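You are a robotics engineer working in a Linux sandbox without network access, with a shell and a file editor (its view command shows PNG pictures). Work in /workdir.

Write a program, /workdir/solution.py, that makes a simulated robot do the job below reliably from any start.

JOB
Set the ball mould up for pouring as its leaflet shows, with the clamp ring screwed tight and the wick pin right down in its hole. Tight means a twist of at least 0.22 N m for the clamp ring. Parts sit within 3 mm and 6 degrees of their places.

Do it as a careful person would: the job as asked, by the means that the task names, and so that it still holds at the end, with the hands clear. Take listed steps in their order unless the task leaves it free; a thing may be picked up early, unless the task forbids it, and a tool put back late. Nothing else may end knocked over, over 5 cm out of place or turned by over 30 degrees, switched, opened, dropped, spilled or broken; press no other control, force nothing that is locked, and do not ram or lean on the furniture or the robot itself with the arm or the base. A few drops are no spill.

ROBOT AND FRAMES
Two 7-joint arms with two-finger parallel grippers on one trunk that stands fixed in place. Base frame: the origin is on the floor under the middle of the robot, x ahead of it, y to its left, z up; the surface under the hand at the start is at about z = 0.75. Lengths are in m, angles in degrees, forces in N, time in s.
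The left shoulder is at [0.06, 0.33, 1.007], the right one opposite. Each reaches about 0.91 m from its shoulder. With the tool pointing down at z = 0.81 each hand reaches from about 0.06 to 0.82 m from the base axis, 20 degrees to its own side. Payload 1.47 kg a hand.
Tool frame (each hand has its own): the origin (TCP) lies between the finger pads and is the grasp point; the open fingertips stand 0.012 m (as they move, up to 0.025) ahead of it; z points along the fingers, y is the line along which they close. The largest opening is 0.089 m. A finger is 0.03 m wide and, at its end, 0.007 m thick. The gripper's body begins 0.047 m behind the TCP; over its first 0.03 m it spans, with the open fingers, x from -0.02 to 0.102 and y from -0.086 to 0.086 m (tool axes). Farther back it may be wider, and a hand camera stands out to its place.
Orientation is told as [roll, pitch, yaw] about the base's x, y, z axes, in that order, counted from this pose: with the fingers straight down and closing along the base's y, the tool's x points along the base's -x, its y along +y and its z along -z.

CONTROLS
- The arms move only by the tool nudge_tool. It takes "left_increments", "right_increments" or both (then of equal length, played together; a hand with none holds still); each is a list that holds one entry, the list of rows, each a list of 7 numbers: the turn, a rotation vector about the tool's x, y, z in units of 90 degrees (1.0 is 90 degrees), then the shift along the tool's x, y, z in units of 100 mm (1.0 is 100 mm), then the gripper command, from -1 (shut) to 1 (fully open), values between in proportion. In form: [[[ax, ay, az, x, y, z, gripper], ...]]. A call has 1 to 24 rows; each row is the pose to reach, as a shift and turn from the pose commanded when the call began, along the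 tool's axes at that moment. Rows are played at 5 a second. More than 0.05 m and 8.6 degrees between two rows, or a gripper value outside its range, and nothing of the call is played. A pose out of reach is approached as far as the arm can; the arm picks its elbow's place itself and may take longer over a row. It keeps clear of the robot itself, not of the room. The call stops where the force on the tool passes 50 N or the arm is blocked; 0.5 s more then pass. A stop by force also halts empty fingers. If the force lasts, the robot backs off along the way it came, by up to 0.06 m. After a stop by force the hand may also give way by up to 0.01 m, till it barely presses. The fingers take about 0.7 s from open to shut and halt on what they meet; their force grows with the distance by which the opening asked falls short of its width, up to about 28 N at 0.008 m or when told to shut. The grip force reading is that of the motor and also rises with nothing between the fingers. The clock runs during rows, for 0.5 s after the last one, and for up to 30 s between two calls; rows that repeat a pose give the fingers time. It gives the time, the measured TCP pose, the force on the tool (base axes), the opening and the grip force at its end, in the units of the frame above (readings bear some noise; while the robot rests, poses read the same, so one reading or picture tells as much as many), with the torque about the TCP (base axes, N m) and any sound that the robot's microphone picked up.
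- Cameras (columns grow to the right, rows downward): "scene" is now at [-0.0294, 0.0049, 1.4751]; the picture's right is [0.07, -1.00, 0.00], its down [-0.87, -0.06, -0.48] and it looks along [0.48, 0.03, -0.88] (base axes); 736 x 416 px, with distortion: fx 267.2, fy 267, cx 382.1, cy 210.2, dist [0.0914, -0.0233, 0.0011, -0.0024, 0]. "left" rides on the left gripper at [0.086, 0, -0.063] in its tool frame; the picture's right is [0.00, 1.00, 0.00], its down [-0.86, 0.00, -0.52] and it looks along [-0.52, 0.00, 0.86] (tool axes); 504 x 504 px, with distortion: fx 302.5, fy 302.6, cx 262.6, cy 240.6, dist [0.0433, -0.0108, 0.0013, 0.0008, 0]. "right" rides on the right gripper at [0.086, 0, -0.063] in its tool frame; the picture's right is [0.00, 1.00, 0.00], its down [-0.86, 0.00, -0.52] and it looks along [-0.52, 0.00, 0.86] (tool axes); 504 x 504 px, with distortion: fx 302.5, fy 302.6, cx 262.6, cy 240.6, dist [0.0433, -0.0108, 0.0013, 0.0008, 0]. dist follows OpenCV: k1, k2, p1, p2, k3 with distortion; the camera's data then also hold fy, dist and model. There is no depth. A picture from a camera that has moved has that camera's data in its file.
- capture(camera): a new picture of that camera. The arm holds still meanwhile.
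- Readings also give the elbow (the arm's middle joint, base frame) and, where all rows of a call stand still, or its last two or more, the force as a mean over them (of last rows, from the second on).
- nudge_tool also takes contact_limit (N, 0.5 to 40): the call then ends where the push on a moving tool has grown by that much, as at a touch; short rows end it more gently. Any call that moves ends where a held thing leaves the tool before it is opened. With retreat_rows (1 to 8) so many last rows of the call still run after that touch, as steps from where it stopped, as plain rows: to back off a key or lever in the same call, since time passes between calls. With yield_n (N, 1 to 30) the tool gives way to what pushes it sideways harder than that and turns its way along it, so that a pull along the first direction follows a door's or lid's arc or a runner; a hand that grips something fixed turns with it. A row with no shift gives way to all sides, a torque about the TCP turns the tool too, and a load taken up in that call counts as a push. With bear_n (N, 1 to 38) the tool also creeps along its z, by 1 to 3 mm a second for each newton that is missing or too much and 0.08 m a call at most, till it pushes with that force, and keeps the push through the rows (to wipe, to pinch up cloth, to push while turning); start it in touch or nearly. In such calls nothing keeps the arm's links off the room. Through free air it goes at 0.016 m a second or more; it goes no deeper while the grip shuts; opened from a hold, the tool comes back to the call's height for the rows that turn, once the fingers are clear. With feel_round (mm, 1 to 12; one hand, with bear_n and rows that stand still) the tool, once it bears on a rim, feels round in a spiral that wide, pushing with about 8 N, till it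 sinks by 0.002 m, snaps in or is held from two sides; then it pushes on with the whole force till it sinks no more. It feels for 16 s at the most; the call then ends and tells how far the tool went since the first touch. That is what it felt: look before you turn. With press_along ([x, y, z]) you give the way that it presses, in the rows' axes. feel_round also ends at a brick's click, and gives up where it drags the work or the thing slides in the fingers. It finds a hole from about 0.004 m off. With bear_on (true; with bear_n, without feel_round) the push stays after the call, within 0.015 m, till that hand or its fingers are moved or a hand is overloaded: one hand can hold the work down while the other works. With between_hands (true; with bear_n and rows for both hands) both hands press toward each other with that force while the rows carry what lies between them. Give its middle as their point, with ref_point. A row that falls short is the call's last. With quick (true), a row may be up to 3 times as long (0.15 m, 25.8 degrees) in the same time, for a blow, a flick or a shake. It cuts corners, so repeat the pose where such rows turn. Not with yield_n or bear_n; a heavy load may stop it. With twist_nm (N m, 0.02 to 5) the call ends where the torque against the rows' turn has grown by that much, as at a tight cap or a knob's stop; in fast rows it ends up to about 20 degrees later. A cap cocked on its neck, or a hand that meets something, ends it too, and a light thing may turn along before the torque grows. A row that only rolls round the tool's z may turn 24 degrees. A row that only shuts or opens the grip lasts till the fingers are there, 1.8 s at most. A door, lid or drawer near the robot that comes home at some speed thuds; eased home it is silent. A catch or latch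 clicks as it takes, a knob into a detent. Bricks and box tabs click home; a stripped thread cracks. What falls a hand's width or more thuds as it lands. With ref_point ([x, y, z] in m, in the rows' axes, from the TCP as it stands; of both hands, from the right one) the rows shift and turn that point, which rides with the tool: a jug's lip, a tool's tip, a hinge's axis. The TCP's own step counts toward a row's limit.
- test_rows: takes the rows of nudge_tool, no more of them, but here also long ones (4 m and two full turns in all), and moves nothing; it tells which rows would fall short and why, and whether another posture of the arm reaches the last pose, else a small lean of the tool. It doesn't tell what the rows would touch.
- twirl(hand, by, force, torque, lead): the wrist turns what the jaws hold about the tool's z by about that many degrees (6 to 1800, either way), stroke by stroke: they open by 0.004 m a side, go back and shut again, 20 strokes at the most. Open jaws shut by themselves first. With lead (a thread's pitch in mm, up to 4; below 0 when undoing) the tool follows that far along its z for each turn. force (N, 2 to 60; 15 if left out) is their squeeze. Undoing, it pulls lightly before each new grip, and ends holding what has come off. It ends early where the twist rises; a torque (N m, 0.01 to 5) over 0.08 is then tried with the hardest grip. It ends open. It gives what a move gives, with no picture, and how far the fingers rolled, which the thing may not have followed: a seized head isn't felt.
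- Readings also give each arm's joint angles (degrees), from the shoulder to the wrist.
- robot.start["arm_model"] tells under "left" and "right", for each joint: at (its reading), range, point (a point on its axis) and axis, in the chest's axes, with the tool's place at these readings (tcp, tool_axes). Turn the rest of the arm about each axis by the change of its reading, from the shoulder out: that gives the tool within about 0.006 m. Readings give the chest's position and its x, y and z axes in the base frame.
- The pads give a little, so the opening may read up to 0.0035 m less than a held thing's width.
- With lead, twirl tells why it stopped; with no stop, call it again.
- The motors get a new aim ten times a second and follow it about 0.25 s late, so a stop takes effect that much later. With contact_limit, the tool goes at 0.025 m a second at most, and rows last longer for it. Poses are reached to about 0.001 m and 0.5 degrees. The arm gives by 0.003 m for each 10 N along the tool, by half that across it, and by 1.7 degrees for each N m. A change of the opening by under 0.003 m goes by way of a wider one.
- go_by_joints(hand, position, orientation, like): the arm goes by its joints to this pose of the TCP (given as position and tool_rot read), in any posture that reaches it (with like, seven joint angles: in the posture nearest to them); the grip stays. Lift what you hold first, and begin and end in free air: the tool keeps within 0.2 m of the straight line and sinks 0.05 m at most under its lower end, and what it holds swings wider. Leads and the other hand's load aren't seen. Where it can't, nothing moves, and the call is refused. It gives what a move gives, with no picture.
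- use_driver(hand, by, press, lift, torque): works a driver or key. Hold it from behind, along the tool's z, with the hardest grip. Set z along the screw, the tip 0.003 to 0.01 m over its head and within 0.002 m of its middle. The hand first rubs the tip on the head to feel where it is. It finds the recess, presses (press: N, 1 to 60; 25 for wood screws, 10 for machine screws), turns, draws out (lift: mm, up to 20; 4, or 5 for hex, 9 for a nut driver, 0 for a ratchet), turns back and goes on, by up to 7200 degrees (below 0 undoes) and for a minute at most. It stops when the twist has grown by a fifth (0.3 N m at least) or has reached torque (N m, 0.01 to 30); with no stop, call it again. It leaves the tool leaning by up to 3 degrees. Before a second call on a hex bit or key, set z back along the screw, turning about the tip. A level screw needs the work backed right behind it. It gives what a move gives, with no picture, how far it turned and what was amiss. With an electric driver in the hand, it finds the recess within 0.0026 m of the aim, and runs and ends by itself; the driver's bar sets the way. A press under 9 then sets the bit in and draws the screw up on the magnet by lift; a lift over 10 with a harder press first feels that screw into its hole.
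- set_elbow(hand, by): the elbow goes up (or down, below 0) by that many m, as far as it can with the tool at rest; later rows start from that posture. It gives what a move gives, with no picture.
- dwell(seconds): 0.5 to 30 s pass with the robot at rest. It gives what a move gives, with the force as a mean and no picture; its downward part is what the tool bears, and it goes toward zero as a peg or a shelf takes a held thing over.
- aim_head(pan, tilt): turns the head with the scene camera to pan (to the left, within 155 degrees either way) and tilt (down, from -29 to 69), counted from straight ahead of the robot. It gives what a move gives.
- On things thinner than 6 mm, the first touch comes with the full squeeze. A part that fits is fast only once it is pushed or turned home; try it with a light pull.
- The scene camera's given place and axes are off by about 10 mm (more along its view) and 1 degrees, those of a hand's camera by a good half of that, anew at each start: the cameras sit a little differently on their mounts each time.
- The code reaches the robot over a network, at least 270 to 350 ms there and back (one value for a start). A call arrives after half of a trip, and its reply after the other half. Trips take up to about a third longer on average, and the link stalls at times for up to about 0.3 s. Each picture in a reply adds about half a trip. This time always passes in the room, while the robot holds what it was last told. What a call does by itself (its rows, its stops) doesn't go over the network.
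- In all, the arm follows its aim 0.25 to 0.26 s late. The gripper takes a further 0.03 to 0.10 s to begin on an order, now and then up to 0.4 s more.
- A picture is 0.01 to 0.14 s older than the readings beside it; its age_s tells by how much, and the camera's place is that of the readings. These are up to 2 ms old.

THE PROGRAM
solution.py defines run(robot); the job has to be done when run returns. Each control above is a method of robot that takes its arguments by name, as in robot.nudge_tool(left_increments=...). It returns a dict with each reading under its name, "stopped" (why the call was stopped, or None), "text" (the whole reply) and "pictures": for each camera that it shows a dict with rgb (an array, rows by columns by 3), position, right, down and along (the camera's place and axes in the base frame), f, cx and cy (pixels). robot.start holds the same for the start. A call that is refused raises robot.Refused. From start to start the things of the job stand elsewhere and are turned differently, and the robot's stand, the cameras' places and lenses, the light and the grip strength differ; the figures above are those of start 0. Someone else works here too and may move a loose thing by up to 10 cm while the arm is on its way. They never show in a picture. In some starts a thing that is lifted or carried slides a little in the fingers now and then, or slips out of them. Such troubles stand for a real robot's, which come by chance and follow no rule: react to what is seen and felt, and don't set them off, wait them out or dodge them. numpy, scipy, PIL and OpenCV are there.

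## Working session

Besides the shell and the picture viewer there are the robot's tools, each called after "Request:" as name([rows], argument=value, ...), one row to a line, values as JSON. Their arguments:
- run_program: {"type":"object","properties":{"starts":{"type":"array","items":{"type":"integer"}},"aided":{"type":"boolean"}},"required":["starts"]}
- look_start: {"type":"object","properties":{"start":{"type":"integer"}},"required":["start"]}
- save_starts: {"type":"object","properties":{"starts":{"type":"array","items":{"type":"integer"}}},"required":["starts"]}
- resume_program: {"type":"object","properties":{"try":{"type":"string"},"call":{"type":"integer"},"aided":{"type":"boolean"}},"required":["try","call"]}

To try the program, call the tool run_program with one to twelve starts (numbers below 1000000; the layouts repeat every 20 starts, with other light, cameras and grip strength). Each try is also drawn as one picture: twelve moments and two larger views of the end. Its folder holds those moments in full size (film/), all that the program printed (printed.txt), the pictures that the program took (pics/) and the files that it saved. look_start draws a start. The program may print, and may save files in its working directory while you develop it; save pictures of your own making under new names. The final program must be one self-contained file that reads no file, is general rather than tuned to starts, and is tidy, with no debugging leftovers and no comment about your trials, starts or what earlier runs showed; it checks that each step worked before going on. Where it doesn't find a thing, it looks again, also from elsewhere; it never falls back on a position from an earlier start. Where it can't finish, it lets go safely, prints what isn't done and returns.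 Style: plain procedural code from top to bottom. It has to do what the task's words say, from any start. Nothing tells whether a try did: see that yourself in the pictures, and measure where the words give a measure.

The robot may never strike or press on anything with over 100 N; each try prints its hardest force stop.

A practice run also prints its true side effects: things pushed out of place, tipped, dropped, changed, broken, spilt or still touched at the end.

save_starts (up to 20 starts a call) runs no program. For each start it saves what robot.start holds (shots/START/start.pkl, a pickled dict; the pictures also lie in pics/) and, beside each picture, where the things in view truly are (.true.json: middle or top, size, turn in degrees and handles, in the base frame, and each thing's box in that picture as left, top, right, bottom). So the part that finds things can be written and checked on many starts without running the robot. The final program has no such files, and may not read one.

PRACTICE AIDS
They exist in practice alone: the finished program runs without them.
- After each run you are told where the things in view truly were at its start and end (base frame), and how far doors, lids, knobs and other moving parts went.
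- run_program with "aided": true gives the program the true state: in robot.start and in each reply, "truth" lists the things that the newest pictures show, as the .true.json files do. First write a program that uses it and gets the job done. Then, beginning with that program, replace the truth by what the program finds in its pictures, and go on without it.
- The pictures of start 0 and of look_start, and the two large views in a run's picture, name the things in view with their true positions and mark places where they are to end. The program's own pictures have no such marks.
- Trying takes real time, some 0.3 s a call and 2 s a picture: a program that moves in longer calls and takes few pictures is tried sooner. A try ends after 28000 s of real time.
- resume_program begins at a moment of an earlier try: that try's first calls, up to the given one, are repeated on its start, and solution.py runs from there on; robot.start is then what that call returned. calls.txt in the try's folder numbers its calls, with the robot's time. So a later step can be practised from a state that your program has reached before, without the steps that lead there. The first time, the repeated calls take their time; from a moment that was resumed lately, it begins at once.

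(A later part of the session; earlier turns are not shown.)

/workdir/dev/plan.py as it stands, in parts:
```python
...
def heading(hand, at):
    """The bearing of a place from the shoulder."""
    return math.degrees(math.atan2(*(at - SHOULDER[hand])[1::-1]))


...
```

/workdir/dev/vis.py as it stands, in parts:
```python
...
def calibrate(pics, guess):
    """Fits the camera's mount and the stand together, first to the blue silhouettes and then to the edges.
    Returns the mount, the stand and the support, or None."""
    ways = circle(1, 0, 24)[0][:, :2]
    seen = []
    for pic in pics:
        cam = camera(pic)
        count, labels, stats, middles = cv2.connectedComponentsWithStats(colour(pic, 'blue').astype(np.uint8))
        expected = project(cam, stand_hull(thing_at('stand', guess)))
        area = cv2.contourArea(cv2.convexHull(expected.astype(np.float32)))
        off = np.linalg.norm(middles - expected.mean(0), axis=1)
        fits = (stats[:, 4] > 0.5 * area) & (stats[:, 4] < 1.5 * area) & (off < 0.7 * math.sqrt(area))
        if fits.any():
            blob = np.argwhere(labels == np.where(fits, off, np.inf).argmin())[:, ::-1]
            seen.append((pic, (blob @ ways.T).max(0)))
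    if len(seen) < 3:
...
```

```bash
cd /workdir/dev; cat mot.py plan.py
```

```text
# ---- Working the hands ---------------------------------------------------------------------------------------

def facing(yaw, pitch=0.0):
    """Tool axes at this yaw and pitch from straight down."""
    return Rot.from_euler('yz', [pitch, yaw], degrees=True).as_matrix() @ DOWN_POSE


def tip_ahead(width):
    """How far the fingertips stand ahead of the TCP at this opening."""
    return 0.0254 - 0.056 * (1 - math.sqrt(1 - ((width / 2 - 0.007) / 0.058) ** 2))


def call(control, **arguments):
    """Works a control and keeps its reading; returns why it stopped, or None."""
    try:
        state['reading'] = getattr(state['robot'], control)(**arguments)
    except state['robot'].Refused as refusal:
        return f'refused: {refusal}'
    return state['reading']['stopped']


def tool(hand):
    """The TCP's place and the tool's axes, in agreement with the place of the hand's camera."""
    reading = state['reading']
    axes = Rot.from_euler('xyz', reading[hand + '_tool_rot'], degrees=True).as_matrix() @ DOWN_POSE
    return np.array(reading[hand + '_position']) + state['offset'][hand], axes


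def opening(hand):
    return state['reading'][hand + '_gripper_width']


def joints(hand):
    return state['reading'][hand + '_joint angles']


def poses_along(path, step, degrees=7.5):
    """Poses at short steps along a path."""
    poses = []
    for (at, axes), (goal, goal_axes) in zip(path, path[1:]):
        spin = Rot.from_matrix(axes.T @ goal_axes).as_rotvec()
        count = math.ceil(max(np.linalg.norm(goal - at) / step, np.degrees(np.linalg.norm(spin)) / degrees, 1e-6))
        poses += [(at + (goal - at) * t, axes @ turn(spin * t)) for t in np.arange(1, count + 1) / count]
    return poses


def row(hand, spin=(0, 0, 0), shift=(0, 0, 0)):
    """A row of nudge_tool, from a turn in degrees and a shift in m, that keeps the hand's grip."""
    return [*(float(v) / 90 for v in spin), *(float(v) * 10 for v in shift), 2 * state['grip'][hand] / OPEN - 1]


def play(hand, rows, **options):
    """Plays the rows; False if something stopped them."""
    return not call('nudge_tool', **{hand + '_increments': [rows]}, **options)


def follow(hand, path, step, **options):
    """Goes through the poses of the path; False if something stopped the hand."""
    for _ in range(12):
        start, frame = tool(hand)
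        legs = [poses_along(leg, step) for leg in zip([(start, frame), *path], path)]
        poses = [(k, pose) for k, leg in enumerate(legs) for pose in leg + leg[-1:]]
        rows = [row(hand, Rot.from_matrix(frame.T @ axes).as_rotvec(degrees=True), (at - start) @ frame)
                for _, (at, axes) in poses[:24]]
        if not play(hand, rows, **options):
            return False
        if len(poses) <= 24:
            break
        path = path[poses[24][0]:]
    return True


def arrived(hand, at, axes, within=0.004, degrees=3.0):
    now, frame = tool(hand)
    return np.linalg.norm(now - at) < within and Rot.from_matrix(frame.T @ axes).magnitude() < math.radians(degrees)


def move(hand, at, axes=None, step=0.03, within=None, **options):
    """Goes straight to a pose, and with `within` corrects until it is that near; False if it did not get there."""
    axes = tool(hand)[1] if axes is None else axes
    for _ in range(4 if within else 1):
        if not follow(hand, [(np.array(at, float), axes)], step, **options):
            return False
        if within and arrived(hand, at, axes, within, 0.3):
            break
    return arrived(hand, at, axes)


def rise(hand, by, **options):
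    return move(hand, tool(hand)[0] + UP * by, **options)


def grip(hand, width):
    """Sets the fingers to this width; returns the opening that they reach."""
    state['grip'][hand] = float(np.clip(width, 0, OPEN))
    play(hand, [row(hand)] * 3)
    return opening(hand)


def look(hand):
    """A new view from the hand's camera."""
    pic = state['robot'].capture(camera=hand)['pictures'][hand]
    nominal = camera(pic)
    axes = nominal['axes'] @ CAMERA_AXES.T
    at = nominal['at'] - axes @ CAMERA_AT
    state['offsets'][hand].append(at - state['reading'][hand + '_position'])
    state['offset'][hand] = np.median(state['offsets'][hand], 0)
    pic['tool'] = (at, axes, opening(hand))
    return camera(pic, state['mount'][hand])


def in_tool_frame(cam):
    at, axes, width = cam['pic']['tool']
    pic = dict(cam['pic'], tool=(np.zeros(3), np.eye(3), width))
    return dict(pic=pic, at=(cam['at'] - at) @ axes, axes=axes.T @ cam['axes'])


# ---- Keeping clear and within reach --------------------------------------------------------------------------

def cylinder_points(thing):
    """Points that fill the cylinder round a thing."""
    r, height = np.max(SHAPES[thing['name']]['body'], 0)
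    r = {'stand': 26, 'block': 38}.get(thing['name'], r)
    own = [circle(r * k, z, 16)[0] for z in np.linspace(0, height, 2 + int(height / 20)) for k in (0.4, 1)]
    return thing['at'] + np.concatenate(own) @ thing['axes'].T / 1000


def stack_at(stand):
    """The stand and the parts fitted so far."""
    return [stand] + [thing_at(name, stand['at'] + UP * PARTS[name]['seat']) for name in state['fitted']]


def stack_top():
    return max([0.045] + [PARTS[name]['seat'] + PARTS[name]['height'] for name in state['fitted']])


def obstacles(but=()):
    """Points on all that is known to be on the table, but for the things named."""
    things = [other for name, thing in state['parts'].items() if name not in but for other in (thing, *holder(thing))]
    things += state['holders']
    if 'stand' not in but:
        things += stack_at(thing_at('stand', state['middle']))
    return np.concatenate([state['clutter'], *map(leaflet_points, state['leaflets']), *map(cylinder_points, things)])


def hand_boxes(width, load=None):
    """Boxes in the tool frame round the fingertips, the knuckles, the body with the camera, the wrist and the load."""
    tip, half = tip_ahead(width), width / 2
    boxes = [((-0.016, -half - 0.01, tip - 0.025), (0.016, half + 0.01, tip)),
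             ((-0.02, -half - 0.03, -0.047), (0.02, half + 0.03, tip - 0.025)),
             ((-0.02, -0.086, -0.11), (0.102, 0.086, -0.047)),
             ((-0.05, -0.05, -0.32), (0.05, 0.05, -0.077))]
    if load:
        points = cylinder_points(load)
        boxes.append((points.min(0), points.max(0)))
    low, high = np.moveaxis(np.array(boxes), 1, 0)
    return (low + high) / 2, (high - low) / 2


def over_table(at, axes, boxes):
    """The height of each box over the table."""
    return at[2] + boxes[0] @ axes[2] - boxes[1] @ abs(axes[2]) - TABLE


def clearance(at, axes, boxes, points):
    """The least distance from the boxes to the points, and from the gripper's body and the wrist to the table."""
    middles, halves = boxes
    points = points[np.linalg.norm(points - at + axes[:, 2] * 0.1, axis=1) < 0.26]
    outside = abs(((points - at) @ axes)[:, None] - middles) - halves
    distance = np.linalg.norm(np.maximum(outside, 0), axis=2) + np.minimum(outside.max(2), 0)
    return distance.min(initial=over_table(at, axes, boxes)[2:4].min())


def crowding(at, axes, boxes, points):
    """The cost of a pose for being near to things."""
    room = clearance(at, axes, boxes, points)
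    return (max(0.025 - room, 0) / 0.01) ** 2 + 80 * min(max((0.003 - room) / 0.008, 0), 1)


def overreach(hand, at, axes):
    """How far a pose lies beyond the arm's reach."""
    x, y, z = (at - SHOULDER[hand]) @ axes
    return math.hypot(math.hypot(x, y) - WRIST_OFFSET, z - WRIST) - ARM


def strain(hand, at, axes):
    """The cost of a pose for being too far from the shoulder or too near to it."""
    over = overreach(hand, at, axes)
    return (max(over + 0.03, 0) / 0.012) ** 2 + 100 * (over > -0.004) + (min(over + 0.33, 0) / 0.05) ** 2


def heading(hand, at):
    """The bearing of a place from the shoulder."""
    return math.degrees(math.atan2(*(at - SHOULDER[hand])[1::-1]))


def yaw_of(axes):
    back = swing(axes[:, 2], -UP) @ axes[:, 0]
    return math.degrees(math.atan2(-back[1], -back[0]))


def roll_of(hand, at, axes):
    """How far the wrist is rolled from the end of its range, where the camera is toward the shoulder."""
    return (SIDE[hand] * (yaw_of(axes) - heading(hand, at)) + 30) % 360 - 30


def rolled(hand, at, roll, pitch=0.0):
    """Tool axes over a place with the wrist at this roll."""
    return facing(heading(hand, at) + SIDE[hand] * roll, pitch)


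def roll_cost(roll):
    return min(((roll - 30) / 100) ** 2, 2) + (min(roll, 0) / 15) ** 2 + (max(roll - 300, 0) / 10) ** 2


def pose_cost(hand, at, axes, boxes, points, headroom):
    return roll_cost(roll_of(hand, at, axes)) + crowding(at, axes, boxes, points) + strain(hand, at + UP * headroom, axes)


def best_roll(hand, place, pose_of, boxes, points, headroom):
    """Of the poses that differ by a turn about the vertical, the one with the most room and reach: (cost, at, axes)."""
    poses = [pose_of(rolled(hand, place, roll)) for roll in range(-20, 311, 10)]
    return min([(pose_cost(hand, *pose, boxes, points, headroom), *pose) for pose in poses], key=lambda option: option[0])


def drawn_in(hand, at, axes):
    """The place itself, or one nearer to the shoulder if it is at the limit of the arm's reach."""
    return at + unit((SHOULDER[hand] - at) * [1, 1, 0]) * 1.1 * max(overreach(hand, at, axes) + 0.012, 0)


def within_reach(hand, at, axes):
    """The nearest place toward the robot where the hand reaches and keeps off the leaflets."""
    at = drawn_in(hand, np.array(at, float), axes)
    for leaflet in state['leaflets'] * 25:
        if clearance(at, axes, hand_boxes(OPEN), leaflet_points(leaflet)) < 0.025:
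            at = at - leaflet['axes'][:, 0] * 0.01
    return at


def cross(hand, at, axes, step):
    """Goes up, across and down by the lowest and straightest way that keeps clear of everything."""
    start, frame = tool(hand)
    points, boxes = obstacles(), hand_boxes(opening(hand), state['load'])
    roll = roll_of(hand, start, frame)
    roll += 360 * round((joints(hand)[6] + 175 - roll) / 360)
    yaw_by = SIDE[hand] * (roll_of(hand, at, axes) - roll) + heading(hand, at) - heading(hand, start)
    halfway = swing(-UP, frame[:, 2] + axes[:, 2]) @ facing(yaw_of(frame) + yaw_by / 2)
    inward = -unit((start + at) * [1, 1, 0])
    best, way = np.inf, None
    for lift in (0, 0.015, 0.03, 0.045, 0.06, 0.08, 0.1, 0.13, 0.16, 0.2):
        level = min(start[2], at[2]) + lift
        first, last = (drawn_in(hand, np.array([*p[:2], level]), turned) if level > p[2] else p
                       for p, turned in ((start, frame), (at, axes)))
        for detour in (0, 0.08, 0.16):
            path = [(first, frame), ((first + last) / 2 + inward * detour, halfway), (last, axes), (at, axes)]
            cost = (lift + detour) / 0.05
            for pose in poses_along(path[:3], 0.02, 15):
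                if cost < best:
                    low = over_table(*pose, boxes).min() < 0.008
                    cost += crowding(*pose, boxes, points) + strain(hand, *pose) / 5 + 5 * low
            if cost < best:
                best, way = cost, path if detour or abs(yaw_by) > 120 else path[:1] + path[2:]
    way = [pose for pose, before in zip(way, [(start, frame), *way])
           if pose[1] is not before[1] or np.any(pose[0] != before[0])]
    return follow(hand, way or [(at, axes)], step) and arrived(hand, at, axes)


def make_ready(hand):
    """Takes the arm, high over the table, into the posture that has all joints far from their limits."""
    at = np.array([0.39, 0.16 * SIDE[hand], 1.06])
    if hand not in state['parked']:
        cross(hand, at, facing(0), 0.035)
    if tool(hand)[0][2] > 1.04:
        call('go_by_joints', hand=hand, position=at.tolist(), orientation=[0.0, 0.0, 0.0], like=list(READY_JOINTS))
    state['parked'].discard(hand)


def travel(hand, at, axes, step=0.035):
    """Crosses to a pose, and sorts the arm's posture out where it has wound itself up; True if it got there."""
    there = cross(hand, at, axes, step)
    stuck = not state['reading']['stopped'] and not arrived(hand, at, axes, 0.02, 10)
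    if stuck or abs(joints(hand)[0]) > (150 if state['load'] else 110) or abs(joints(hand)[4]) > 160:
        make_ready(hand)
        there = cross(hand, at, axes, step)
    return there


def park(hand):
    """Takes the hand up and aside, out of the other's way."""
    if hand not in state['parked']:
        if tool(hand)[0][2] < 0.92:
            rise(hand, 0.92 - tool(hand)[0][2])
        cross(hand, np.array([0.28, 0.40 * SIDE[hand], 1.08]), facing(25 * SIDE[hand]), 0.045)
        state['parked'].add(hand)


def take_turn(hand):
    """Parks the other hand and brings this one out."""
    park('left' if hand == 'right' else 'right')
    if hand in state['parked']:
        make_ready(hand)
```

```bash
cd /workdir/dev; cat main.py
```

```text
# ---- Looking round -------------------------------------------------------------------------------------------

def view_from(hand, at, axes):
    travel(hand, within_reach(hand, at, axes), axes)
    return look(hand)


def view_down(hand, x, y, z, pitch):
    """A view with the camera at this place."""
    axes = facing(0, pitch)
    return view_from(hand, np.array([x, y, z]) - axes @ CAMERA_AT, axes)


def find_stand():
    """Finds the stand and the leaflets roughly with the head's camera."""
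    for pan, tilt in ((0, 56), (25, 50), (-25, 50), (0, 68), (0, 40)):
        call('aim_head', pan=pan, tilt=tilt)
        cam = camera(state['robot'].capture(camera='scene')['pictures']['scene'])
        middle = spot_stand(cam)
        if middle is not None:
            state.update(middle=middle, leaflets=find_leaflets([cam], middle))
            return
    raise RuntimeError('the blue stand was not found')


def calibrate_hand(hand):
    """Finds how the hand's camera sits, and where this arm sees the stand. Returns the pictures taken."""
    take_turn(hand)
    side, (x, y, _) = SIDE[hand], state['middle']
    pics = [view_down(hand, x + dx, y + dy * side, 1.10, pitch)['pic'] for dx, dy, pitch in SURVEY_VIEWS]
    for shift in (0.0, 0.02):
        close = [view_from(hand, [x + dx - shift, y + dy * side, z + shift], facing(yaw * side, pitch))['pic']
                 for yaw, pitch, dx, dy, z in CALIBRATION_VIEWS]
        pics += close
        found = calibrate(close, state['middle'])
        if found and found[2] > 0.5:
            state['mount'][hand], state['stand'][hand], _ = found
            state['middle'] = np.array([*found[1]['at'][:2], TABLE])
            return pics
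    return []


def survey():
    """Finds the stand, the leaflets, the parts and whatever else is on the table."""
    for hand in SIDE:
        park(hand)
    find_stand()
    cams = [camera(pic, state['mount'][hand]) for hand in SIDE for pic in calibrate_hand(hand)]
    if not cams:
        raise RuntimeError('the stand could not be measured')
    middle = state['middle']
    near = find_leaflets(cams, middle)
    state['leaflets'] = near + [leaflet for leaflet in state['leaflets']
                                if all(np.linalg.norm(leaflet['at'] - other['at']) > 0.3 for other in near)]
    for name in ORDER:
        thing, merit = find_upright(name, cams, middle, [middle], state['leaflets'])
        if merit > SURE:
            state['parts'][name] = thing
    known = [thing_at('stand', middle), *state['parts'].values()]
    state['spots'], state['clutter'] = map_table(cams, middle, state['leaflets'], known)


def off_stand(point):
    return np.linalg.norm(point[:2] - state['middle'][:2])


def seated(thing):
    """Whether a part sits upright in its place in the stand; the ring may be anywhere on its thread."""
    name, height = thing['name'], thing['at'][2] - TABLE
    lowest = RING_DOWN if name == 'ring' else PARTS[name]['seat']
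    return (lowest - 0.002 < height < PARTS[name]['seat'] + 0.0025 and tilt_of(thing) < 6
            and off_stand(middle_of(thing)) < (0.008 if name == 'pin' else 0.004))


def nearer_hands(at):
    """The hands, the one that reaches this place better first."""
    return sorted(state['stand'],
                  key=lambda hand: max(np.linalg.norm(at - SHOULDER[hand]), 0.66) + 0.02 * (hand in state['parked']))


def examine(name, spot):
    """Looks closely at a spot from three sides; returns the part if it is there."""
    hand = nearer_hands(spot)[0]
    take_turn(hand)
    above = np.array([*spot[:2], TABLE + 0.175])
    sides = [rolled(hand, spot, roll) for roll in (10, 70, 130)]
    cams = [view_from(hand, above + axes[:, 0] * 0.02, axes) for axes in sides]
    stack = stack_at(state['stand'][hand])
    if off_stand(spot) < 0.01:
        thing, merit = find_on_stand(name, cams, stack)
        if merit > 0.55 and seated(thing):
            return thing
    else:
        thing, merit = find_upright(name, cams, spot, taken_places(name), state['leaflets'])
        merit *= bool(thing) and np.linalg.norm(thing['at'][:2] - spot[:2]) < 0.05
    other, other_merit = find_any_way(name, cams, spot, stack, state['holders'] + neighbours(name, cams, spot))
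    if other_merit > max(merit + 0.08, SURE if name == 'pin' else SURE + 0.12):
        return other
    return thing if merit > SURE else None


def neighbours(name, cams, spot):
    """The other parts near a spot that these views bear out, with their holders."""
    near = [settle(thing, cams, 0.015) for other, thing in state['parts'].items()
            if other != name and np.linalg.norm(thing['at'][:2] - spot[:2]) < 0.08]
    return [prop for thing, support in near if support > 0.5 for prop in (thing, *holder(thing))]


def taken_places(name):
    return [state['middle']] + [middle_of(thing) for other, thing in state['parts'].items() if other != name]


def likely_spots(name):
    """Yields spots where a part may be: first round its last place, then all over the working area."""
    part, middle = PARTS[name], state['middle']
    last = state['last'].get(name, middle)
    if name in state['last'] and off_stand(last) > 0.025:
        yield last
    if name in state['last'] and off_stand(last) < 0.06:
        yield middle
    rounds = [(nearer_hands(last)[0], last, 1.03, ((-0.08, 0.06), (-0.08, -0.06), (0.0, 0.0)))]
    rounds += [(hand, middle + [0, 0.16 * SIDE[hand], 0], 1.08, ((-0.27, -0.1), (-0.27, 0.12), (-0.05, 0.12), (-0.05, -0.1)))
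               for hand in nearer_hands(last)]
    for hand, around, z, offsets in rounds:
        take_turn(hand)
        cams = [view_down(hand, around[0] + dx, around[1] + dy, z, 12) for dx, dy in offsets]
        taken = taken_places(name)
        thing, merit = find_upright(name, cams, around, taken, state['leaflets'])
        if merit > SURE:
            yield middle_of(thing)
        spots = blobs(name, cams, around, part['blob'][0] if name != 'seal' else 0.008, taken, state['leaflets'])
        for _, spot in sorted(spots, key=lambda entry: np.linalg.norm(entry[1][:2] - last[:2]) - entry[0])[:3]:
            yield spot
        yield middle


def search(name):
    """Looks for a part until it is found, at the most twice round."""
    for _ in range(2):
        examined = []
        for spot in likely_spots(name):
            if all(np.linalg.norm(spot[:2] - other[:2]) > 0.025 for other in examined):
                examined.append(spot)
                thing = examine(name, spot)
                if thing:
                    state['parts'][name] = thing
                    return
    raise RuntimeError(f"the {PARTS[name]['title']} was not found")


# ---- Gripping and fitting ------------------------------------------------------------------------------------

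def grasp_point(thing, axes, band):
    """Where the TCP goes to grip this band of a part, and how deep the fingertips then reach past the band's middle."""
    axis, stand = thing['axes'][:, 2], next(iter(state['stand'].values()))
    depth = band['pivot'] - band['hold'] if axes[:, 2] @ axis < -0.85 else 0.01
    tips = thing['at'] + axis * band['pivot'] + axes @ [band.get('shift', 0) * (axis @ axes[:, 0]), 0, depth]
    corners = tips + lattice(1, 0.5, axes[:, 0] * 0.015, axes[:, 1] * (band['gap'] / 2 + 0.007))
    on_plate = (abs((corners - stand['at']) @ stand['axes'])[:, :2] < 0.047).all(1)
    lost = max((TABLE + 0.001 + 0.008 * on_plate - corners[:, 2]).max(), 0) / -axes[2, 2]
    return tips - axes[:, 2] * (lost + tip_ahead(band['width'])), depth - lost


def grip_axes(thing):
    """Yields each pitch to the part's axis with the tool axes that come from above and close across the part."""
    tilt, axis = tilt_of(thing), thing['axes'][:, 2]
    lean = Rot.from_euler('yz', [math.radians(tilt), math.atan2(axis[1], axis[0])]).as_matrix()
    pitches = np.arange(-36, 85, 12) if tilt < 45 else tilt + np.arange(-36, 37, 12)
    for pitch in [*pitches, *-pitches] if thing['name'] == 'pin' and tilt > 45 else pitches:
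        grips = [lean @ facing(yaw, pitch) for yaw in range(0, 360, 10)]
        yield pitch, [axes for axes in grips if axes[2, 2] < -0.79]


def onward_cost(hand, thing, band, pitch):
    """What it costs to go on from such a grip, and whether that is straight into the stand or by way of the table."""
    name, part = thing['name'], PARTS[thing['name']]
    detour = 30 if name == 'pin' else 15 + (max(pitch - 55, 0) / 15) ** 2
    standing = tilt_of(thing) < 8 and off_stand(middle_of(thing)) > 0.04
    if band['width'] != part['width'] or not (-12 <= pitch <= 102 if name == 'pin' else -12 <= pitch <= 0 and standing):
        return detour, False
    tipped, grip_at = facing(0).T @ facing(0, pitch), state['middle'] + UP * (part['seat'] + part['pivot'])
    cost = best_roll(hand, grip_at, lambda axes: (grip_at - axes @ tipped[:, 2] * 0.015, axes @ tipped),
                     hand_boxes(band['gap']), obstacles([name, 'stand']), stack_top() + 0.015 - part['seat'])[0]
    cost -= min(pitch, 0) / 4
    return min(cost, detour), cost < detour


def choose_grasp(thing):
    """The best hand, axes and band for gripping a part, with the cost of that grip."""
    name, middle = thing['name'], middle_of(thing)
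    on_stand = off_stand(middle) < 0.025 or name != 'pin' and off_stand(middle) < 0.04 and middle[2] > TABLE + 0.04
    points = obstacles([name, 'stand'] if on_stand else [name])
    failed = [grasp for grasp in state['failed'] if np.linalg.norm(grasp['middle'] - middle) < 0.02]
    upset = name in UPSET_GRIPS and tilt_of(thing) > (45 if name == 'pin' else 135)
    bands = UPSET_GRIPS[name] if upset else [PARTS[name]]
    options = []
    for (pitch, grips), hand, (rank, band) in itertools.product(grip_axes(thing), state['stand'], enumerate(bands)):
        onward, straight_in = onward_cost(hand, thing, band, pitch) if grips else (0, False)
        for axes in grips:
            at, depth = grasp_point(thing, axes, band)
            cost = onward + pose_cost(hand, at, axes, hand_boxes(band['gap']), points, 0.07) + 0.3 * (hand in state['parked'])
            cost += 4 * rank + 10 * (1 + axes[2, 2]) + abs(pitch) / 100
            cost += max(0.01 - depth, 0) / 0.001 + max((0.002 if name == 'pin' else 0.001) - depth, 0) / 0.00003
            cost += sum(12 + 15 * (np.trace(grasp['axes'].T @ axes) > 2.8) for grasp in failed if grasp['band'] is band)
            options.append(dict(cost=cost, hand=hand, axes=axes, band=band, straight_in=straight_in, middle=middle))
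    return min(options, key=lambda option: option['cost'])


def held(hand, load=None):
    """Where the load is now."""
    at, axes = tool(hand)
    load = load or state['load']
    return thing_at(load['name'], at + axes @ load['at'], axes @ load['axes'])


def in_hand(hand, thing):
    """A thing in the tool's frame."""
    at, axes = tool(hand)
    return thing_at(thing['name'], (thing['at'] - at) @ axes, axes.T @ thing['axes'])


def holding(hand):
    """Whether something keeps the fingers from the width asked for."""
    return opening(hand) > state['grip'][hand] + 0.0015


def upright_pose(foot, axes):
    """The tool pose near these axes that stands the load upright with its foot at this place."""
    load = state['load']
    axes = swing(axes @ load['axes'][:, 2], UP) @ axes
    return foot - axes @ load['at'], axes


def way_out(thing, at, axes):
    """How far the hand has to go back for its fingertips to be clear of a part."""
    return max(((at - body_points(thing)) @ axes[:, 2]).max() + 0.035, 0.01)


def pick(thing, grasp):
    """Comes up to the part, looking at each stage whether it is still there, and grips it."""
    hand, axes, band = grasp['hand'], grasp['axes'], grasp['band']
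    at, back = grasp_point(thing, axes, band)[0], -axes[:, 2]
    out = way_out(thing, at, axes)
    travel(hand, within_reach(hand, at + back * (out + 0.05), axes), axes)
    grip(hand, band['gap'])
    there = True
    for short, within in ((out, 0.002), (0.0, 0.002), (0.0, 0.0006)):
        if there:
            thing, support = settle(thing, [look(hand)], 0.009)
            at = grasp_point(thing, axes, band)[0] + back * short
            there = support > 0.22 and (move(hand, at, axes, 0.02, within, contact_limit=5)
                                        or arrived(hand, at, axes, 0.0025))
    if there and abs(grip(hand, band['narrow'] - 0.012) - band['width'] + 0.001) < 0.004 and holding(hand):
        load = in_hand(hand, thing)
        middle = (load['at'] + load['axes'][:, 2] * band['pivot']) * [1, 0, 1]
        load['axes'] = swing(load['axes'][:, 2], load['axes'][:, 2] * [1, 0, 1]) @ load['axes']
        load['at'] = middle - load['axes'][:, 2] * band['pivot']
        state.update(load=load, gripped=load)
        return True
    grip(hand, band['gap'])
    move(hand, tool(hand)[0] + back * (way_out(thing, *tool(hand)) + 0.02))
    grip(hand, OPEN)
    return False


def lift(hand):
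    """Draws the load straight up until it is clear of the stand, its holder or the table."""
    thing = held(hand)
    below = stack_top() if off_stand(middle_of(thing)) < 0.05 else 0.034 * (thing['name'] == 'pin')
    rise(hand, max(TABLE + below - body_points(thing)[:, 2].min(), 0.005) + 0.012, step=0.01)


def plain_spots(hand, hover, axes):
    """Three places beside the stand where the camera sees the pin's tip against the bare table."""
    at, axes = upright_pose(hover, axes)
    sight, points = unit(hover - at - axes @ CAMERA_AT), obstacles()

    def merit(spot):
        behind = points - spot
        behind = behind[behind @ sight > 0]
        room = (np.linalg.norm(np.cross(behind, sight), axis=1) / (1 + 6 * behind @ sight)).min(initial=1.0)
        pose = at + spot - hover, axes
        cost = 10 * np.linalg.norm(spot - hover) + strain(hand, *pose) + crowding(*pose, hand_boxes(0.012), points)
        return 100 * min(room, 0.02) - cost

    spots = sorted(hover + lattice(0.1, 0.02), key=merit)
    chosen = [spots.pop()]
    while len(chosen) < 3:
        spot = spots.pop()
        if all(np.linalg.norm(spot - other) > 0.025 for other in chosen):
            chosen.append(spot)
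    return chosen


def see_load(hand, hover, axes):
    """Brings the load near the stand and finds how it sits in the fingers; None if that is not clear."""
    if state['load']['name'] == 'pin':
        cams = []
        for spot in plain_spots(hand, hover, axes):
            if not travel(hand, *upright_pose(spot, axes), 0.025) or not holding(hand):
                return None
            cams.append(in_tool_frame(look(hand)))
        return fit_pin(cams, state['gripped'])
    if not travel(hand, *upright_pose(hover, axes), 0.025) or not holding(hand):
        return None
    thing, support = fit_in_hand(look(hand), held(hand, state['gripped']), tool(hand)[1])
    return in_hand(hand, thing) if support > 0.33 else None


def hover_over(hand):
    """Brings the load upright over the stand. Returns the tool's axes, or None if that failed."""
    name, stand = state['load']['name'], state['stand'][hand]['at']
    seat, hover = stand + UP * PARTS[name]['seat'], stand + UP * (stack_top() + 0.014)
    axes = best_roll(hand, stand, lambda axes: upright_pose(seat, axes), hand_boxes(PARTS[name]['gap']),
                     obstacles(['stand']), hover[2] - seat[2])[2]
    for _ in range(4):
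        load, expected = see_load(hand, hover, axes), state['load']
        if not load:
            return None
        state['load'] = load
        if not differs(load, expected, 0.004):
            return axes if move(hand, *upright_pose(hover, axes), 0.02, 0.001) and holding(hand) else None
    return None


def lower_in(hand):
    """Lowers the load into its seat; True if it may be let go there. The funnel holds a pin that won't go right down."""
    name, stand = state['load']['name'], state['stand'][hand]['at']
    part = PARTS[name]
    entry, below_seat = stand + UP * (part['entry'] + 0.003), stand + UP * (part['seat'] - 0.006)

    def down():
        return held(hand)['at'][2] - stand[2] < part['seat'] + part['drop']

    for attempt in range(4 if name == 'pin' else 2):
        axes = hover_over(hand)
        if axes is not None and move(hand, *upright_pose(entry, axes), 0.005, 0.0005, contact_limit=5):
            move(hand, *upright_pose(below_seat, axes), 0.004, contact_limit=5)
            if holding(hand) and attempt and not down():
                play(hand, [row(hand)] * 4, bear_n=8, feel_round=3, press_along=(-tool(hand)[1][2]).tolist())
            if holding(hand) and (down() and (name != 'pin' or head_upright(hand)) or attempt == 3):
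                return True
        if not holding(hand):
            break
        lift(hand)
    return False


def head_upright(hand):
    """Whether the held pin is still upright; one that has missed the funnel is pushed aslant in the fingers."""
    return tilt_of(fit_in_hand(look(hand), dict(held(hand), name='head'), tool(hand)[1])[0]) < 16


def set_down(hand):
    """Puts the load on a free spot of the table, ready for a better grip: the pin flat, other parts as upright as can be."""
    load, points, boxes = state['load'], obstacles(), hand_boxes(opening(hand) + 0.018)
    pitch = math.degrees(math.atan2(load['axes'][0, 2], -load['axes'][2, 2]))
    if load['name'] == 'pin':
        pitch = max(pitch - math.copysign(87, pitch), -25)
    pitch = min(pitch + 360 * (pitch < -90), 55)

    def spot_cost(spot):
        room = np.linalg.norm(points[:, :2] - spot[:2], axis=1).min()
        return (max(0.08 - room, 0) / 0.012) ** 2 + off_stand(spot) / 0.1 + strain(hand, spot + UP * 0.1, facing(0))

    options = []
    for spot, roll in itertools.product(sorted(state['spots'], key=spot_cost)[:4], range(-20, 311, 10)):
        axes = rolled(hand, spot, roll, pitch)
        body, top = body_points(load) @ axes.T, axes @ load['axes'][:, 2]
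        at = spot - [*body.mean(0)[:2], body[:, 2].min()]
        cost = pose_cost(hand, at, axes, boxes, points, 0.03)
        if top[2] < 0.7:
            again = facing(math.degrees(math.atan2(-top[1], -top[0])))
            cost += pose_cost(hand, at + axes @ middle_of(load) + UP * 0.02, again, boxes, points, 0.07)
        options.append((cost, at, axes))
    _, at, axes = min(options, key=lambda option: option[0])
    travel(hand, at + UP * 0.03, axes, 0.025)
    if holding(hand):
        rise(hand, TABLE - 0.015 - body_points(held(hand))[:, 2].min(), step=0.004, contact_limit=4)


def let_go(hand):
    """Opens the fingers where they are and draws the hand back."""
    thing, (at, axes) = held(hand), tool(hand)
    grip(hand, opening(hand) + 0.018)
    state['load'], state['last'][thing['name']] = None, middle_of(thing)
    clear = at - axes[:, 2] * (way_out(thing, at, axes) + 0.01) + UP * 0.004
    higher = np.array([*clear[:2], max(clear[2], TABLE + stack_top() + 0.04)])
    follow(hand, [(at + UP * 0.003, axes), (clear, axes), (higher, axes)], 0.015)
    grip(hand, OPEN)


def drag(thing):
    """Draws a part that lies too close to something into the open: the shut fingers roll it, or hook the flat seal."""
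    middle, body, points = middle_of(thing), body_points(thing), obstacles([thing['name']])

    def room(spot):
        return min(np.linalg.norm((points - spot)[:, :2], axis=1).min(), off_stand(spot) - 0.05)

    way, options = max(circle(1, 0, 24)[0], key=lambda way: room(middle + way * 0.03)), []
    top = body[np.linalg.norm(body - middle, axis=1) < 0.04, 2].max()
    touch, yaws = np.array([*middle[:2], top]) - way * 0.01, (0, 180)
    if tilt_of(thing) < 45:
        touch, yaws = np.array([*middle[:2], TABLE]) + way * 0.006, (90, 270)
    for hand, angle, yaw in itertools.product(state['stand'], (0.0, 0.15, 0.3), yaws):
        axes = turn(np.cross(UP, way) * angle) @ facing(math.degrees(math.atan2(way[1], way[0])) + yaw)
        at = touch - axes[:, 2] * tip_ahead(0)
        options.append((pose_cost(hand, at, axes, hand_boxes(0), points, 0.05) + 30 * angle, hand, at, axes))
    _, hand, at, axes = min(options, key=lambda option: option[0])
    take_turn(hand)
    travel(hand, at - axes[:, 2] * 0.07, axes)
    grip(hand, 0)
    if move(hand, at - axes[:, 2] * 0.012, axes, 0.02, 0.001, contact_limit=4):
        move(hand, at + axes[:, 2] * 0.003, step=0.002, contact_limit=2)
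        play(hand, [row(hand, shift=way @ axes * far) for far in np.linspace(0, 0.045, 16)], bear_n=2)
    move(hand, tool(hand)[0] - axes[:, 2] * 0.07)
    grip(hand, OPEN)


def transfer(thing):
    """Takes a part to its seat or, if it lies badly or will not go in, to a better place on the table."""
    grasp = choose_grasp(thing)
    name, hand = thing['name'], grasp['hand']
    height = middle_of(thing)[2] - TABLE
    lying = 45 < tilt_of(thing) < 135 and height < 0.04 or name == 'seal' and height < 0.018
    if lying and grasp['cost'] > 60 + 10 * state['drags'].count(name):
        state['drags'].append(name)
        drag(thing)
        picked = False
    else:
        take_turn(hand)
        picked = pick(thing, grasp)
    del state['parts'][name]
    state['last'][name] = middle_of(thing)
    state['holders'] += holder(thing)
    if not picked:
        state['failed'].append(grasp)
        return
    state['unchecked'] = True
    lift(hand)
    if holding(hand) and not (grasp['straight_in'] and lower_in(hand)) and holding(hand):
        set_down(hand)
    let_go(hand)


def turn_ring(ring, by):
    """Turns the ring on its thread; True if the twist rose to the torque twice running."""
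    hand = nearer_hands(state['middle'])[0]
    take_turn(hand)
    stand, gap = state['stand'][hand]['at'], PARTS['ring']['width'] + 0.016
    axes = rolled(hand, stand, 30)
    at = grasp_point(thing_at('ring', [*stand[:2], ring['at'][2] + 0.002]), axes, PARTS['ring'])[0]
    travel(hand, at + UP * 0.06, axes)
    grip(hand, gap)
    stops = []
    if move(hand, at, axes, 0.02, 0.0005, contact_limit=5):
        while len(stops) < (5 if by > 0 else 1) and stops[-2:] != [True, True]:
            stopped = call('twirl', hand=hand, by=by, force=20, torque=TORQUE, lead=math.copysign(2, by))
            stops.append('torque' in (stopped or ''))
            if stopped and not stops[-1]:
                break
    grip(hand, gap)
    rise(hand, 0.92 - tool(hand)[0][2], step=0.015)
    grip(hand, OPEN)
    return stops[-2:] == [True, True]


# ---- The job -------------------------------------------------------------------------------------------------

def assemble():
    """Fits the parts in their order. A part counts as fitted once it has been seen in its seat; the ring, once it has also
    been twisted tight and seen down. If a part leaves the fingers or is put aside, the one under it is looked at again."""
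    twisted = False
    for _ in range(36):
        if len(state['fitted']) == len(ORDER):
            return
        name = ORDER[len(state['fitted'])]
        if name not in state['parts']:
            search(name)
        thing = state['parts'][name]
        if not seated(thing):
            twisted = False
            if state['unchecked'] and off_stand(middle_of(thing)) > 0.05 and name not in ('lower', 'pin'):
                state['last'][state['fitted'].pop()] = state['middle']
                state['unchecked'] = False
            else:
                transfer(thing)
            continue
        del state['parts'][name]
        state['last'][name], state['unchecked'] = state['middle'], False
        if name != 'ring' or twisted and thing['at'][2] < TABLE + RING_DOWN + 0.002:
            state['fitted'].append(name)
        elif twisted:
            turn_ring(thing, -360)
            twisted = False
        else:
            twisted = turn_ring(thing, 1440)
    raise RuntimeError('too many attempts')


def run(robot):
    state.update(robot=robot, reading=robot.start, grip={hand: OPEN for hand in SIDE}, parked=set(),
                 mount={hand: np.zeros(6) for hand in SIDE}, offset={hand: np.zeros(3) for hand in SIDE},
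                 offsets={hand: [] for hand in SIDE}, middle=np.zeros(3), stand={}, leaflets=[], clutter=np.zeros((0, 3)),
                 parts={}, last={}, holders=[], failed=[], fitted=[], unchecked=False, drags=[], load=None)
    try:
        survey()
        assemble()
    except RuntimeError as trouble:
        print(f'Stopped: {trouble}.')
    for hand in SIDE:
        park(hand)
    undone = [PARTS[name]['title'] for name in ORDER if name not in state['fitted']]
    print('Not fitted: ' + ', '.join(undone) if undone else 'The mould is set up.')
```

```bash
cd /workdir/dev; cat dev.py; cat tr1.py
```

```text
# ---- dev layer
import pickle, time, sys, traceback
np.set_printoptions(suppress=True, linewidth=170, precision=1)
LOG, OUT, VERBOSE = [], [], False
NM = {'lower': 'lower mould half', 'upper': 'upper mould half', 'seal': 'mould seal', 'ring': 'clamp ring', 'pin': 'wick pin'}
CUR = {'calls': 0, 'truth': {}}
def say(*a, loud=False):
    line = '%.0f #%d ' % (state['reading']['time_s'], CUR['calls']) + ' '.join(('%.2f' % v if isinstance(v, (float, np.floating)) else str(v)) for v in a)
    OUT.append(line)
    if loud and VERBOSE: print(line)
def tru(name):
    t = CUR['truth'].get(NM.get(name))
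    return 'TRUE %s tilt %s' % (np.array(t['centre']) * 1e3, t['tilt']) if t else ''
def ctr(t):
    if not t: return 'NONE'
    n = 'pin' if t['name'] == 'head' else t['name']
    return '%s c%s tilt %.1f' % (t['name'], (t['at'] + t['axes'][:, 2] * PARTS[n]['height'] / 2) * 1e3, tilt_of(t))
def callers():
    return [f.name for f in traceback.extract_stack()[::-1] if f.name not in ('g', 'callers', 'watch', '<lambda>', '<listcomp>', 'call', 'play', 'follow', 'look')]
REL = {}
def watch(k, a, r):
    for t in r.get('truth') or []: CUR['truth'][t['name']] = t
    if not state['load'] or k != 'nudge_tool' or 'let_go' in callers():
        if not state['load']: REL.clear()
        return
    h = 'left' if 'left_increments' in a else 'right'
    for t in r.get('truth') or []:
        if t['name'] == NM[state['load']['name']]:
            ax = Rot.from_euler('xyz', r[h + '_tool_rot'], degrees=True).as_matrix() @ DOWN_POSE
            rel = (np.array(t['centre']) - r[h + '_position']) @ ax * 1e3
            if 'rel' in REL and np.linalg.norm(rel - REL['rel']) > 2.8:
                say('  REL', t['name'], REL['rel'], REL['tilt'], '->', rel, t['tilt'], 'w', r[h + '_gripper_width'] * 1e3, callers()[:3], loud=True)
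            REL.update(rel=rel, tilt=t['tilt'])
class Proxy:
    def __init__(self, robot): self._r = robot; self.start = robot.start; self.Refused = robot.Refused
    def __getattr__(self, k):
        f = getattr(self._r, k)
        def g(**a):
            CUR['calls'] += 1
            try: r = f(**a)
            except self.Refused as e:
                say('REFUSED', k, e, callers()[:3], loud=True); raise
            watch(k, a, r)
            h = a.get('hand') or ('left' if 'left_increments' in a else 'right')
            if k == 'capture':
                cam = a['camera']; p = r['pictures'][cam]
                LOG.append(dict(tag=' '.join(callers()[:2]), hand=cam, pic=dict(p), things=[], truth=r.get('truth'), load=state['load'], t=state['reading']['time_s'], fitted=list(state['fitted']),
                                reading={k: v for k, v in state['reading'].items() if k not in ('pictures', 'truth', 'text')}))
            elif k in ('twirl', 'go_by_joints') or 'feel_round' in a or r.get('stopped'):
                say('  ', k, 'feel' * ('feel_round' in a), h, callers()[:2], np.array(r[h + '_position']) * 1e3, r[h + '_tool_rot'], 'F', r[h + '_contact_force'], 'w', r[h + '_gripper_width'] * 1e3, '|', str(r['stopped'])[:150].split('; the commanded')[0].split('hand): ')[-1], r.get('fingers rolled', ''),
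                    np.round(r[h + '_joint angles']) if k == 'go_by_joints' else '', loud=bool(r['stopped']) and 'asked' not in r['stopped'] and 'sank' not in r['stopped'])
            return r
        return g
def wrap(name, after=None, before=None):
    f = globals()[name]
    def g(*a, **k):
        b = before(*a, **k) if before else None
        r = f(*a, **k)
        if after: after(r, b, *a, **k)
        return r
    globals()[name] = g
def a_look(r, b, hand):
    LOG[-1]['mount'] = state['mount'][hand]; LOG[-1]['pic']['tool'] = r['pic']['tool']
    if state['load']: LOG[-1]['things'] = [held(hand)]
def a_settle(r, b, thing, cams, reach):
    if 'find_upright' not in callers() and 'neighbours' not in callers():
        LOG[-1]['things'] = [r[0]]; say('  settle', ctr(r[0]), r[1], tru(thing['name']))
def a_see(r, b, h, *a):
    if r: LOG[-1]['things'] = [held(h, r)]
    say('  see', ctr(r and held(h, r)), 'was', ctr(held(h)), tru(state['load']['name']), loud=not r or differs(r, state['load'], 0.004))
def a_examine(r, b, name, spot):
    for L in LOG[-3:]: L.update(things=[r] if r else [], name=name, spot=spot)
    say('  examine', spot[:2] * 1e3, ctr(r), tru(name), loud=not r or not seated(r))
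wrap('look', a_look); wrap('settle', a_settle); wrap('see_load', a_see); wrap('examine', a_examine)
for fn in ('find_upright', 'find_on_stand', 'find_any_way'):
    wrap(fn, lambda r, b, name, *a, fn=fn: say('    ' + fn, ctr(r[0]), r[1], tru(name)))
wrap('fit_in_hand', lambda r, b, *a: say('    in hand', ctr(r[0]), r[1]))
wrap('find_leaflets', lambda r, b, *a: say('  leaflets', [(l['at'][:2] * 1e3, round(math.degrees(math.atan2(l['axes'][1, 0], l['axes'][0, 0])))) for l in r]))
wrap('calibrate', lambda r, b, *a: say('  cal', r and (r[0] * 1e3, r[1]['at'] * 1e3, round(r[2], 2))))
wrap('choose_grasp', lambda r, b, t: say('GRASP', t['name'], r['hand'], Rot.from_matrix(r['axes'] @ DOWN_POSE).as_euler('xyz', degrees=True), r['band']['pivot'] + r['band'].get('shift', 0), 'cost %.0f' % r['cost'], r['straight_in'], loud=not r['straight_in'] or r['axes'][2, 2] > -0.995))
wrap('pick', lambda r, b, t, a: r or say('PICK FAILED', t['name'], CUR.get('w'), loud=True))
wrap('grip', lambda r, b, h, w: CUR.update(w=(CUR.get('w', ()) + (round(r * 1e3),))[-3:]))
wrap('head_upright', lambda r, b, h: say('  head upright', r, tru('pin'), loud=not r))
wrap('lower_in', lambda r, b, h: r or say('LOWER_IN FAILED', state['load']['name'], opening(h) * 1e3, loud=True))
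wrap('set_down', lambda r, b, h: say('SET DOWN', ctr(held(h)), tru(state['load']['name']), state['reading'][h + '_tool_rot'], loud=True))
wrap('cross', lambda r, b, h, at, ax, s: (r and abs(joints(h)[0]) < 110) or say('  cross', r, h, callers()[1:4], at * 1e3, (tool(h)[0] - at) * 1e3, np.round(joints(h)), loud=not r))
wrap('holding', lambda r, b, h: r or say('  not holding', callers()[:2], opening(h) * 1e3, tool(h)[0] * 1e3, state['reading'].get('sound', ''), [k for k in state['reading'] if 'soun' in k or 'hear' in k]))
wrap('drag', lambda r, b, p: say('DRAG done', tru(p['name'])))
TROUBLE = None
_run = run
def run(robot):
    try:
        if TROUBLE: TROUBLE(robot)
        _run(Proxy(robot))
    except Exception:
        traceback.print_exc(file=sys.stdout)
    finally:
        pickle.dump(dict(log=LOG, state={k: v for k, v in state.items() if k not in ('robot', 'reading')}), open('log.pkl', 'wb'))
        open('trace.txt', 'w').write('\n'.join(OUT) + '\n')
def TROUBLE(robot):
    rng = np.random.default_rng(int(abs(robot.start['left_position'][0]) * 1e4) + SEED)
    done = {}
    real = globals()['see_load']
    def g(hand, hover, axes):
        name = state['load']['name']
        done[name] = done.get(name, 0) + 1
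        if done[name] > TIMES.get(name, 1) or rng.random() > CHANCE[name]:
            done[name] = 9
            return real(hand, hover, axes)
        a = rng.uniform(0, 2 * np.pi)
        foot = held(hand)['at']
        if rng.random() < NEAR_PICK and off_stand(foot) > 0.06:
            r = rng.uniform(0.005, 0.06)
            goal = foot + unit((hover - foot) * [1, 1, 0]) * r
            goal[2] = rng.uniform(foot[2], hover[2] + 0.02)
            kind = 'pick'
        else:
            r = rng.uniform(*(OFFSET[name]))
            goal = hover + r * np.array([np.cos(a), np.sin(a), 0])
            kind = 'stand'
        at, ax = upright_pose(goal, axes)
        if not travel(hand, at, ax, 0.025): return None
        say('=== DROP', name, kind, r * 1e3, tru(name), loud=True)
        w = state['grip'][hand]
        grip(hand, PARTS[name]['width'] + 0.02)
        rise(hand, 0.02)
        grip(hand, w)
        return None
    globals()['see_load'] = g
SEED = 4
NEAR_PICK = 0.0
TIMES = dict()
CHANCE = dict(lower=1, seal=0.5, upper=0.0, ring=1, pin=0)
OFFSET = dict(lower=(0.02, 0.05), seal=(0.025, 0.06), upper=(0.005, 0.05), ring=(0.015, 0.05), pin=(0.015, 0.08))
```

```bash
cd /workdir/dev; cat > lint.py <<'E'
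import ast,sys,builtins,symtable,re,collections
src=open(sys.argv[1]).read()
tree=ast.parse(src)
top=symtable.symtable(src,'f','exec')
G={s.get_name() for s in top.get_symbols() if s.is_assigned() or s.is_imported() or s.is_namespace()}
used=collections.Counter(n.id for n in ast.walk(tree) if isinstance(n,ast.Name) and isinstance(n.ctx,ast.Load))
print('unused globals:',[g for g in G if not used[g] and g!='run'])
def walk(t):
    for s in t.get_symbols():
        n=s.get_name()
        if s.is_global() and s.is_referenced() and n not in G and not hasattr(builtins,n): print('undefined',t.get_name(),n)
    for c in t.get_children(): walk(c)
walk(top)
for f in ast.walk(tree):
    if isinstance(f,ast.FunctionDef):
        st={n.id for n in ast.walk(f) if isinstance(n,ast.Name) and isinstance(n.ctx,ast.Store)}|{a.arg for a in f.args.args}
        ld={n.id for n in ast.walk(f) if isinstance(n,ast.Name) and isinstance(n.ctx,ast.Load)}
        u=st-ld-{'_'}
        if u: print('unused local',f.name,u)
        sh=st&G
        if sh: print('shadows',f.name,sh)
keys=collections.Counter(re.findall(r"state\['(\w+)'\]",src)); print(keys)
E
cat vis.py find.py hand.py mot.py plan.py main.py > final.py; python3 lint.py final.py
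```

```text
unused globals: []
shadows outline {'heading'}
shadows behind_fingers {'side'}
unused local calibrate {'count'}
shadows fits_on_table {'heading'}
shadows find_any_way {'heading'}
shadows shaft_evidence {'side'}
shadows fit_pin {'side'}
shadows tool {'hand'}
shadows opening {'hand'}
shadows joints {'hand'}
shadows row {'hand'}
shadows play {'hand'}
shadows follow {'hand'}
shadows arrived {'hand'}
shadows move {'hand'}
shadows rise {'hand'}
shadows grip {'hand'}
shadows look {'hand'}
shadows overreach {'hand'}
shadows strain {'hand'}
shadows heading {'hand'}
shadows roll_of {'hand'}
shadows rolled {'hand'}
shadows pose_cost {'hand'}
shadows best_roll {'hand'}
shadows drawn_in {'hand'}
shadows within_reach {'hand'}
shadows cross {'lift', 'hand'}
shadows make_ready {'hand'}
shadows travel {'hand'}
shadows park {'hand'}
shadows take_turn {'hand'}
shadows view_from {'hand'}
shadows view_down {'hand'}
shadows calibrate_hand {'hand', 'side'}
shadows survey {'hand'}
shadows examine {'hand'}
shadows likely_spots {'hand'}
shadows onward_cost {'hand'}
shadows choose_grasp {'hand'}
shadows held {'hand'}
shadows in_hand {'hand'}
shadows holding {'hand'}
shadows pick {'hand'}
shadows lift {'hand'}
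shadows plain_spots {'hand'}
shadows see_load {'hand'}
shadows hover_over {'hand'}
shadows lower_in {'hand'}
shadows head_upright {'hand'}
shadows set_down {'hand'}
shadows let_go {'hand'}
shadows drag {'hand'}
shadows transfer {'hand'}
shadows turn_ring {'hand'}
shadows run {'hand'}
Counter({'middle': 12, 'load': 11, 'parts': 10, 'leaflets': 9, 'stand': 9, 'reading': 7, 'fitted': 7, 'parked': 7, 'last': 7, 'robot': 4, 'unchecked': 4, 'grip': 3, 'mount': 3, 'holders': 3, 'offset': 2, 'offsets': 2, 'clutter': 2, 'spots': 2, 'failed': 2, 'gripped': 2, 'drags': 2})
```

```bash
cd /workdir/dev; python3 - <<'E'
import re
p=open('plan.py').read()
p=p.replace('heading(hand','bearing(hand')
p=p.replace('for lift in (0,','for climb in (0,').replace('at[2]) + lift\n','at[2]) + climb\n').replace('(lift + detour)','(climb + detour)')
p=p.replace('"""The bearing of a place from the shoulder."""','"""The direction of a place from the shoulder, in degrees."""')
open('plan.py','w').write(p)
v=open('vis.py').read()
v=v.replace("count, labels, stats, middles = cv2.connectedComponentsWithStats(colour","_, labels, stats, middles = cv2.connectedComponentsWithStats(colour")
open('vis.py','w').write(v)
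E
grep -n "heading(" *.py | grep -v "^final" | head; grep -n "lift" plan.py
cat vis.py find.py hand.py mot.py plan.py main.py > final.py; python3 lint.py final.py | grep -v "{'hand'}\|{'side'}"; sh mk.sh; mkdir -p old/v14; cp vis.py find.py hand.py mot.py plan.py main.py dev.py old/v14/
```

```text
unused globals: []
shadows calibrate_hand {'hand', 'side'}
Counter({'middle': 12, 'load': 11, 'parts': 10, 'leaflets': 9, 'stand': 9, 'reading': 7, 'fitted': 7, 'parked': 7, 'last': 7, 'robot': 4, 'unchecked': 4, 'grip': 3, 'mount': 3, 'holders': 3, 'offset': 2, 'offsets': 2, 'clutter': 2, 'spots': 2, 'failed': 2, 'gripped': 2, 'drags': 2})
```

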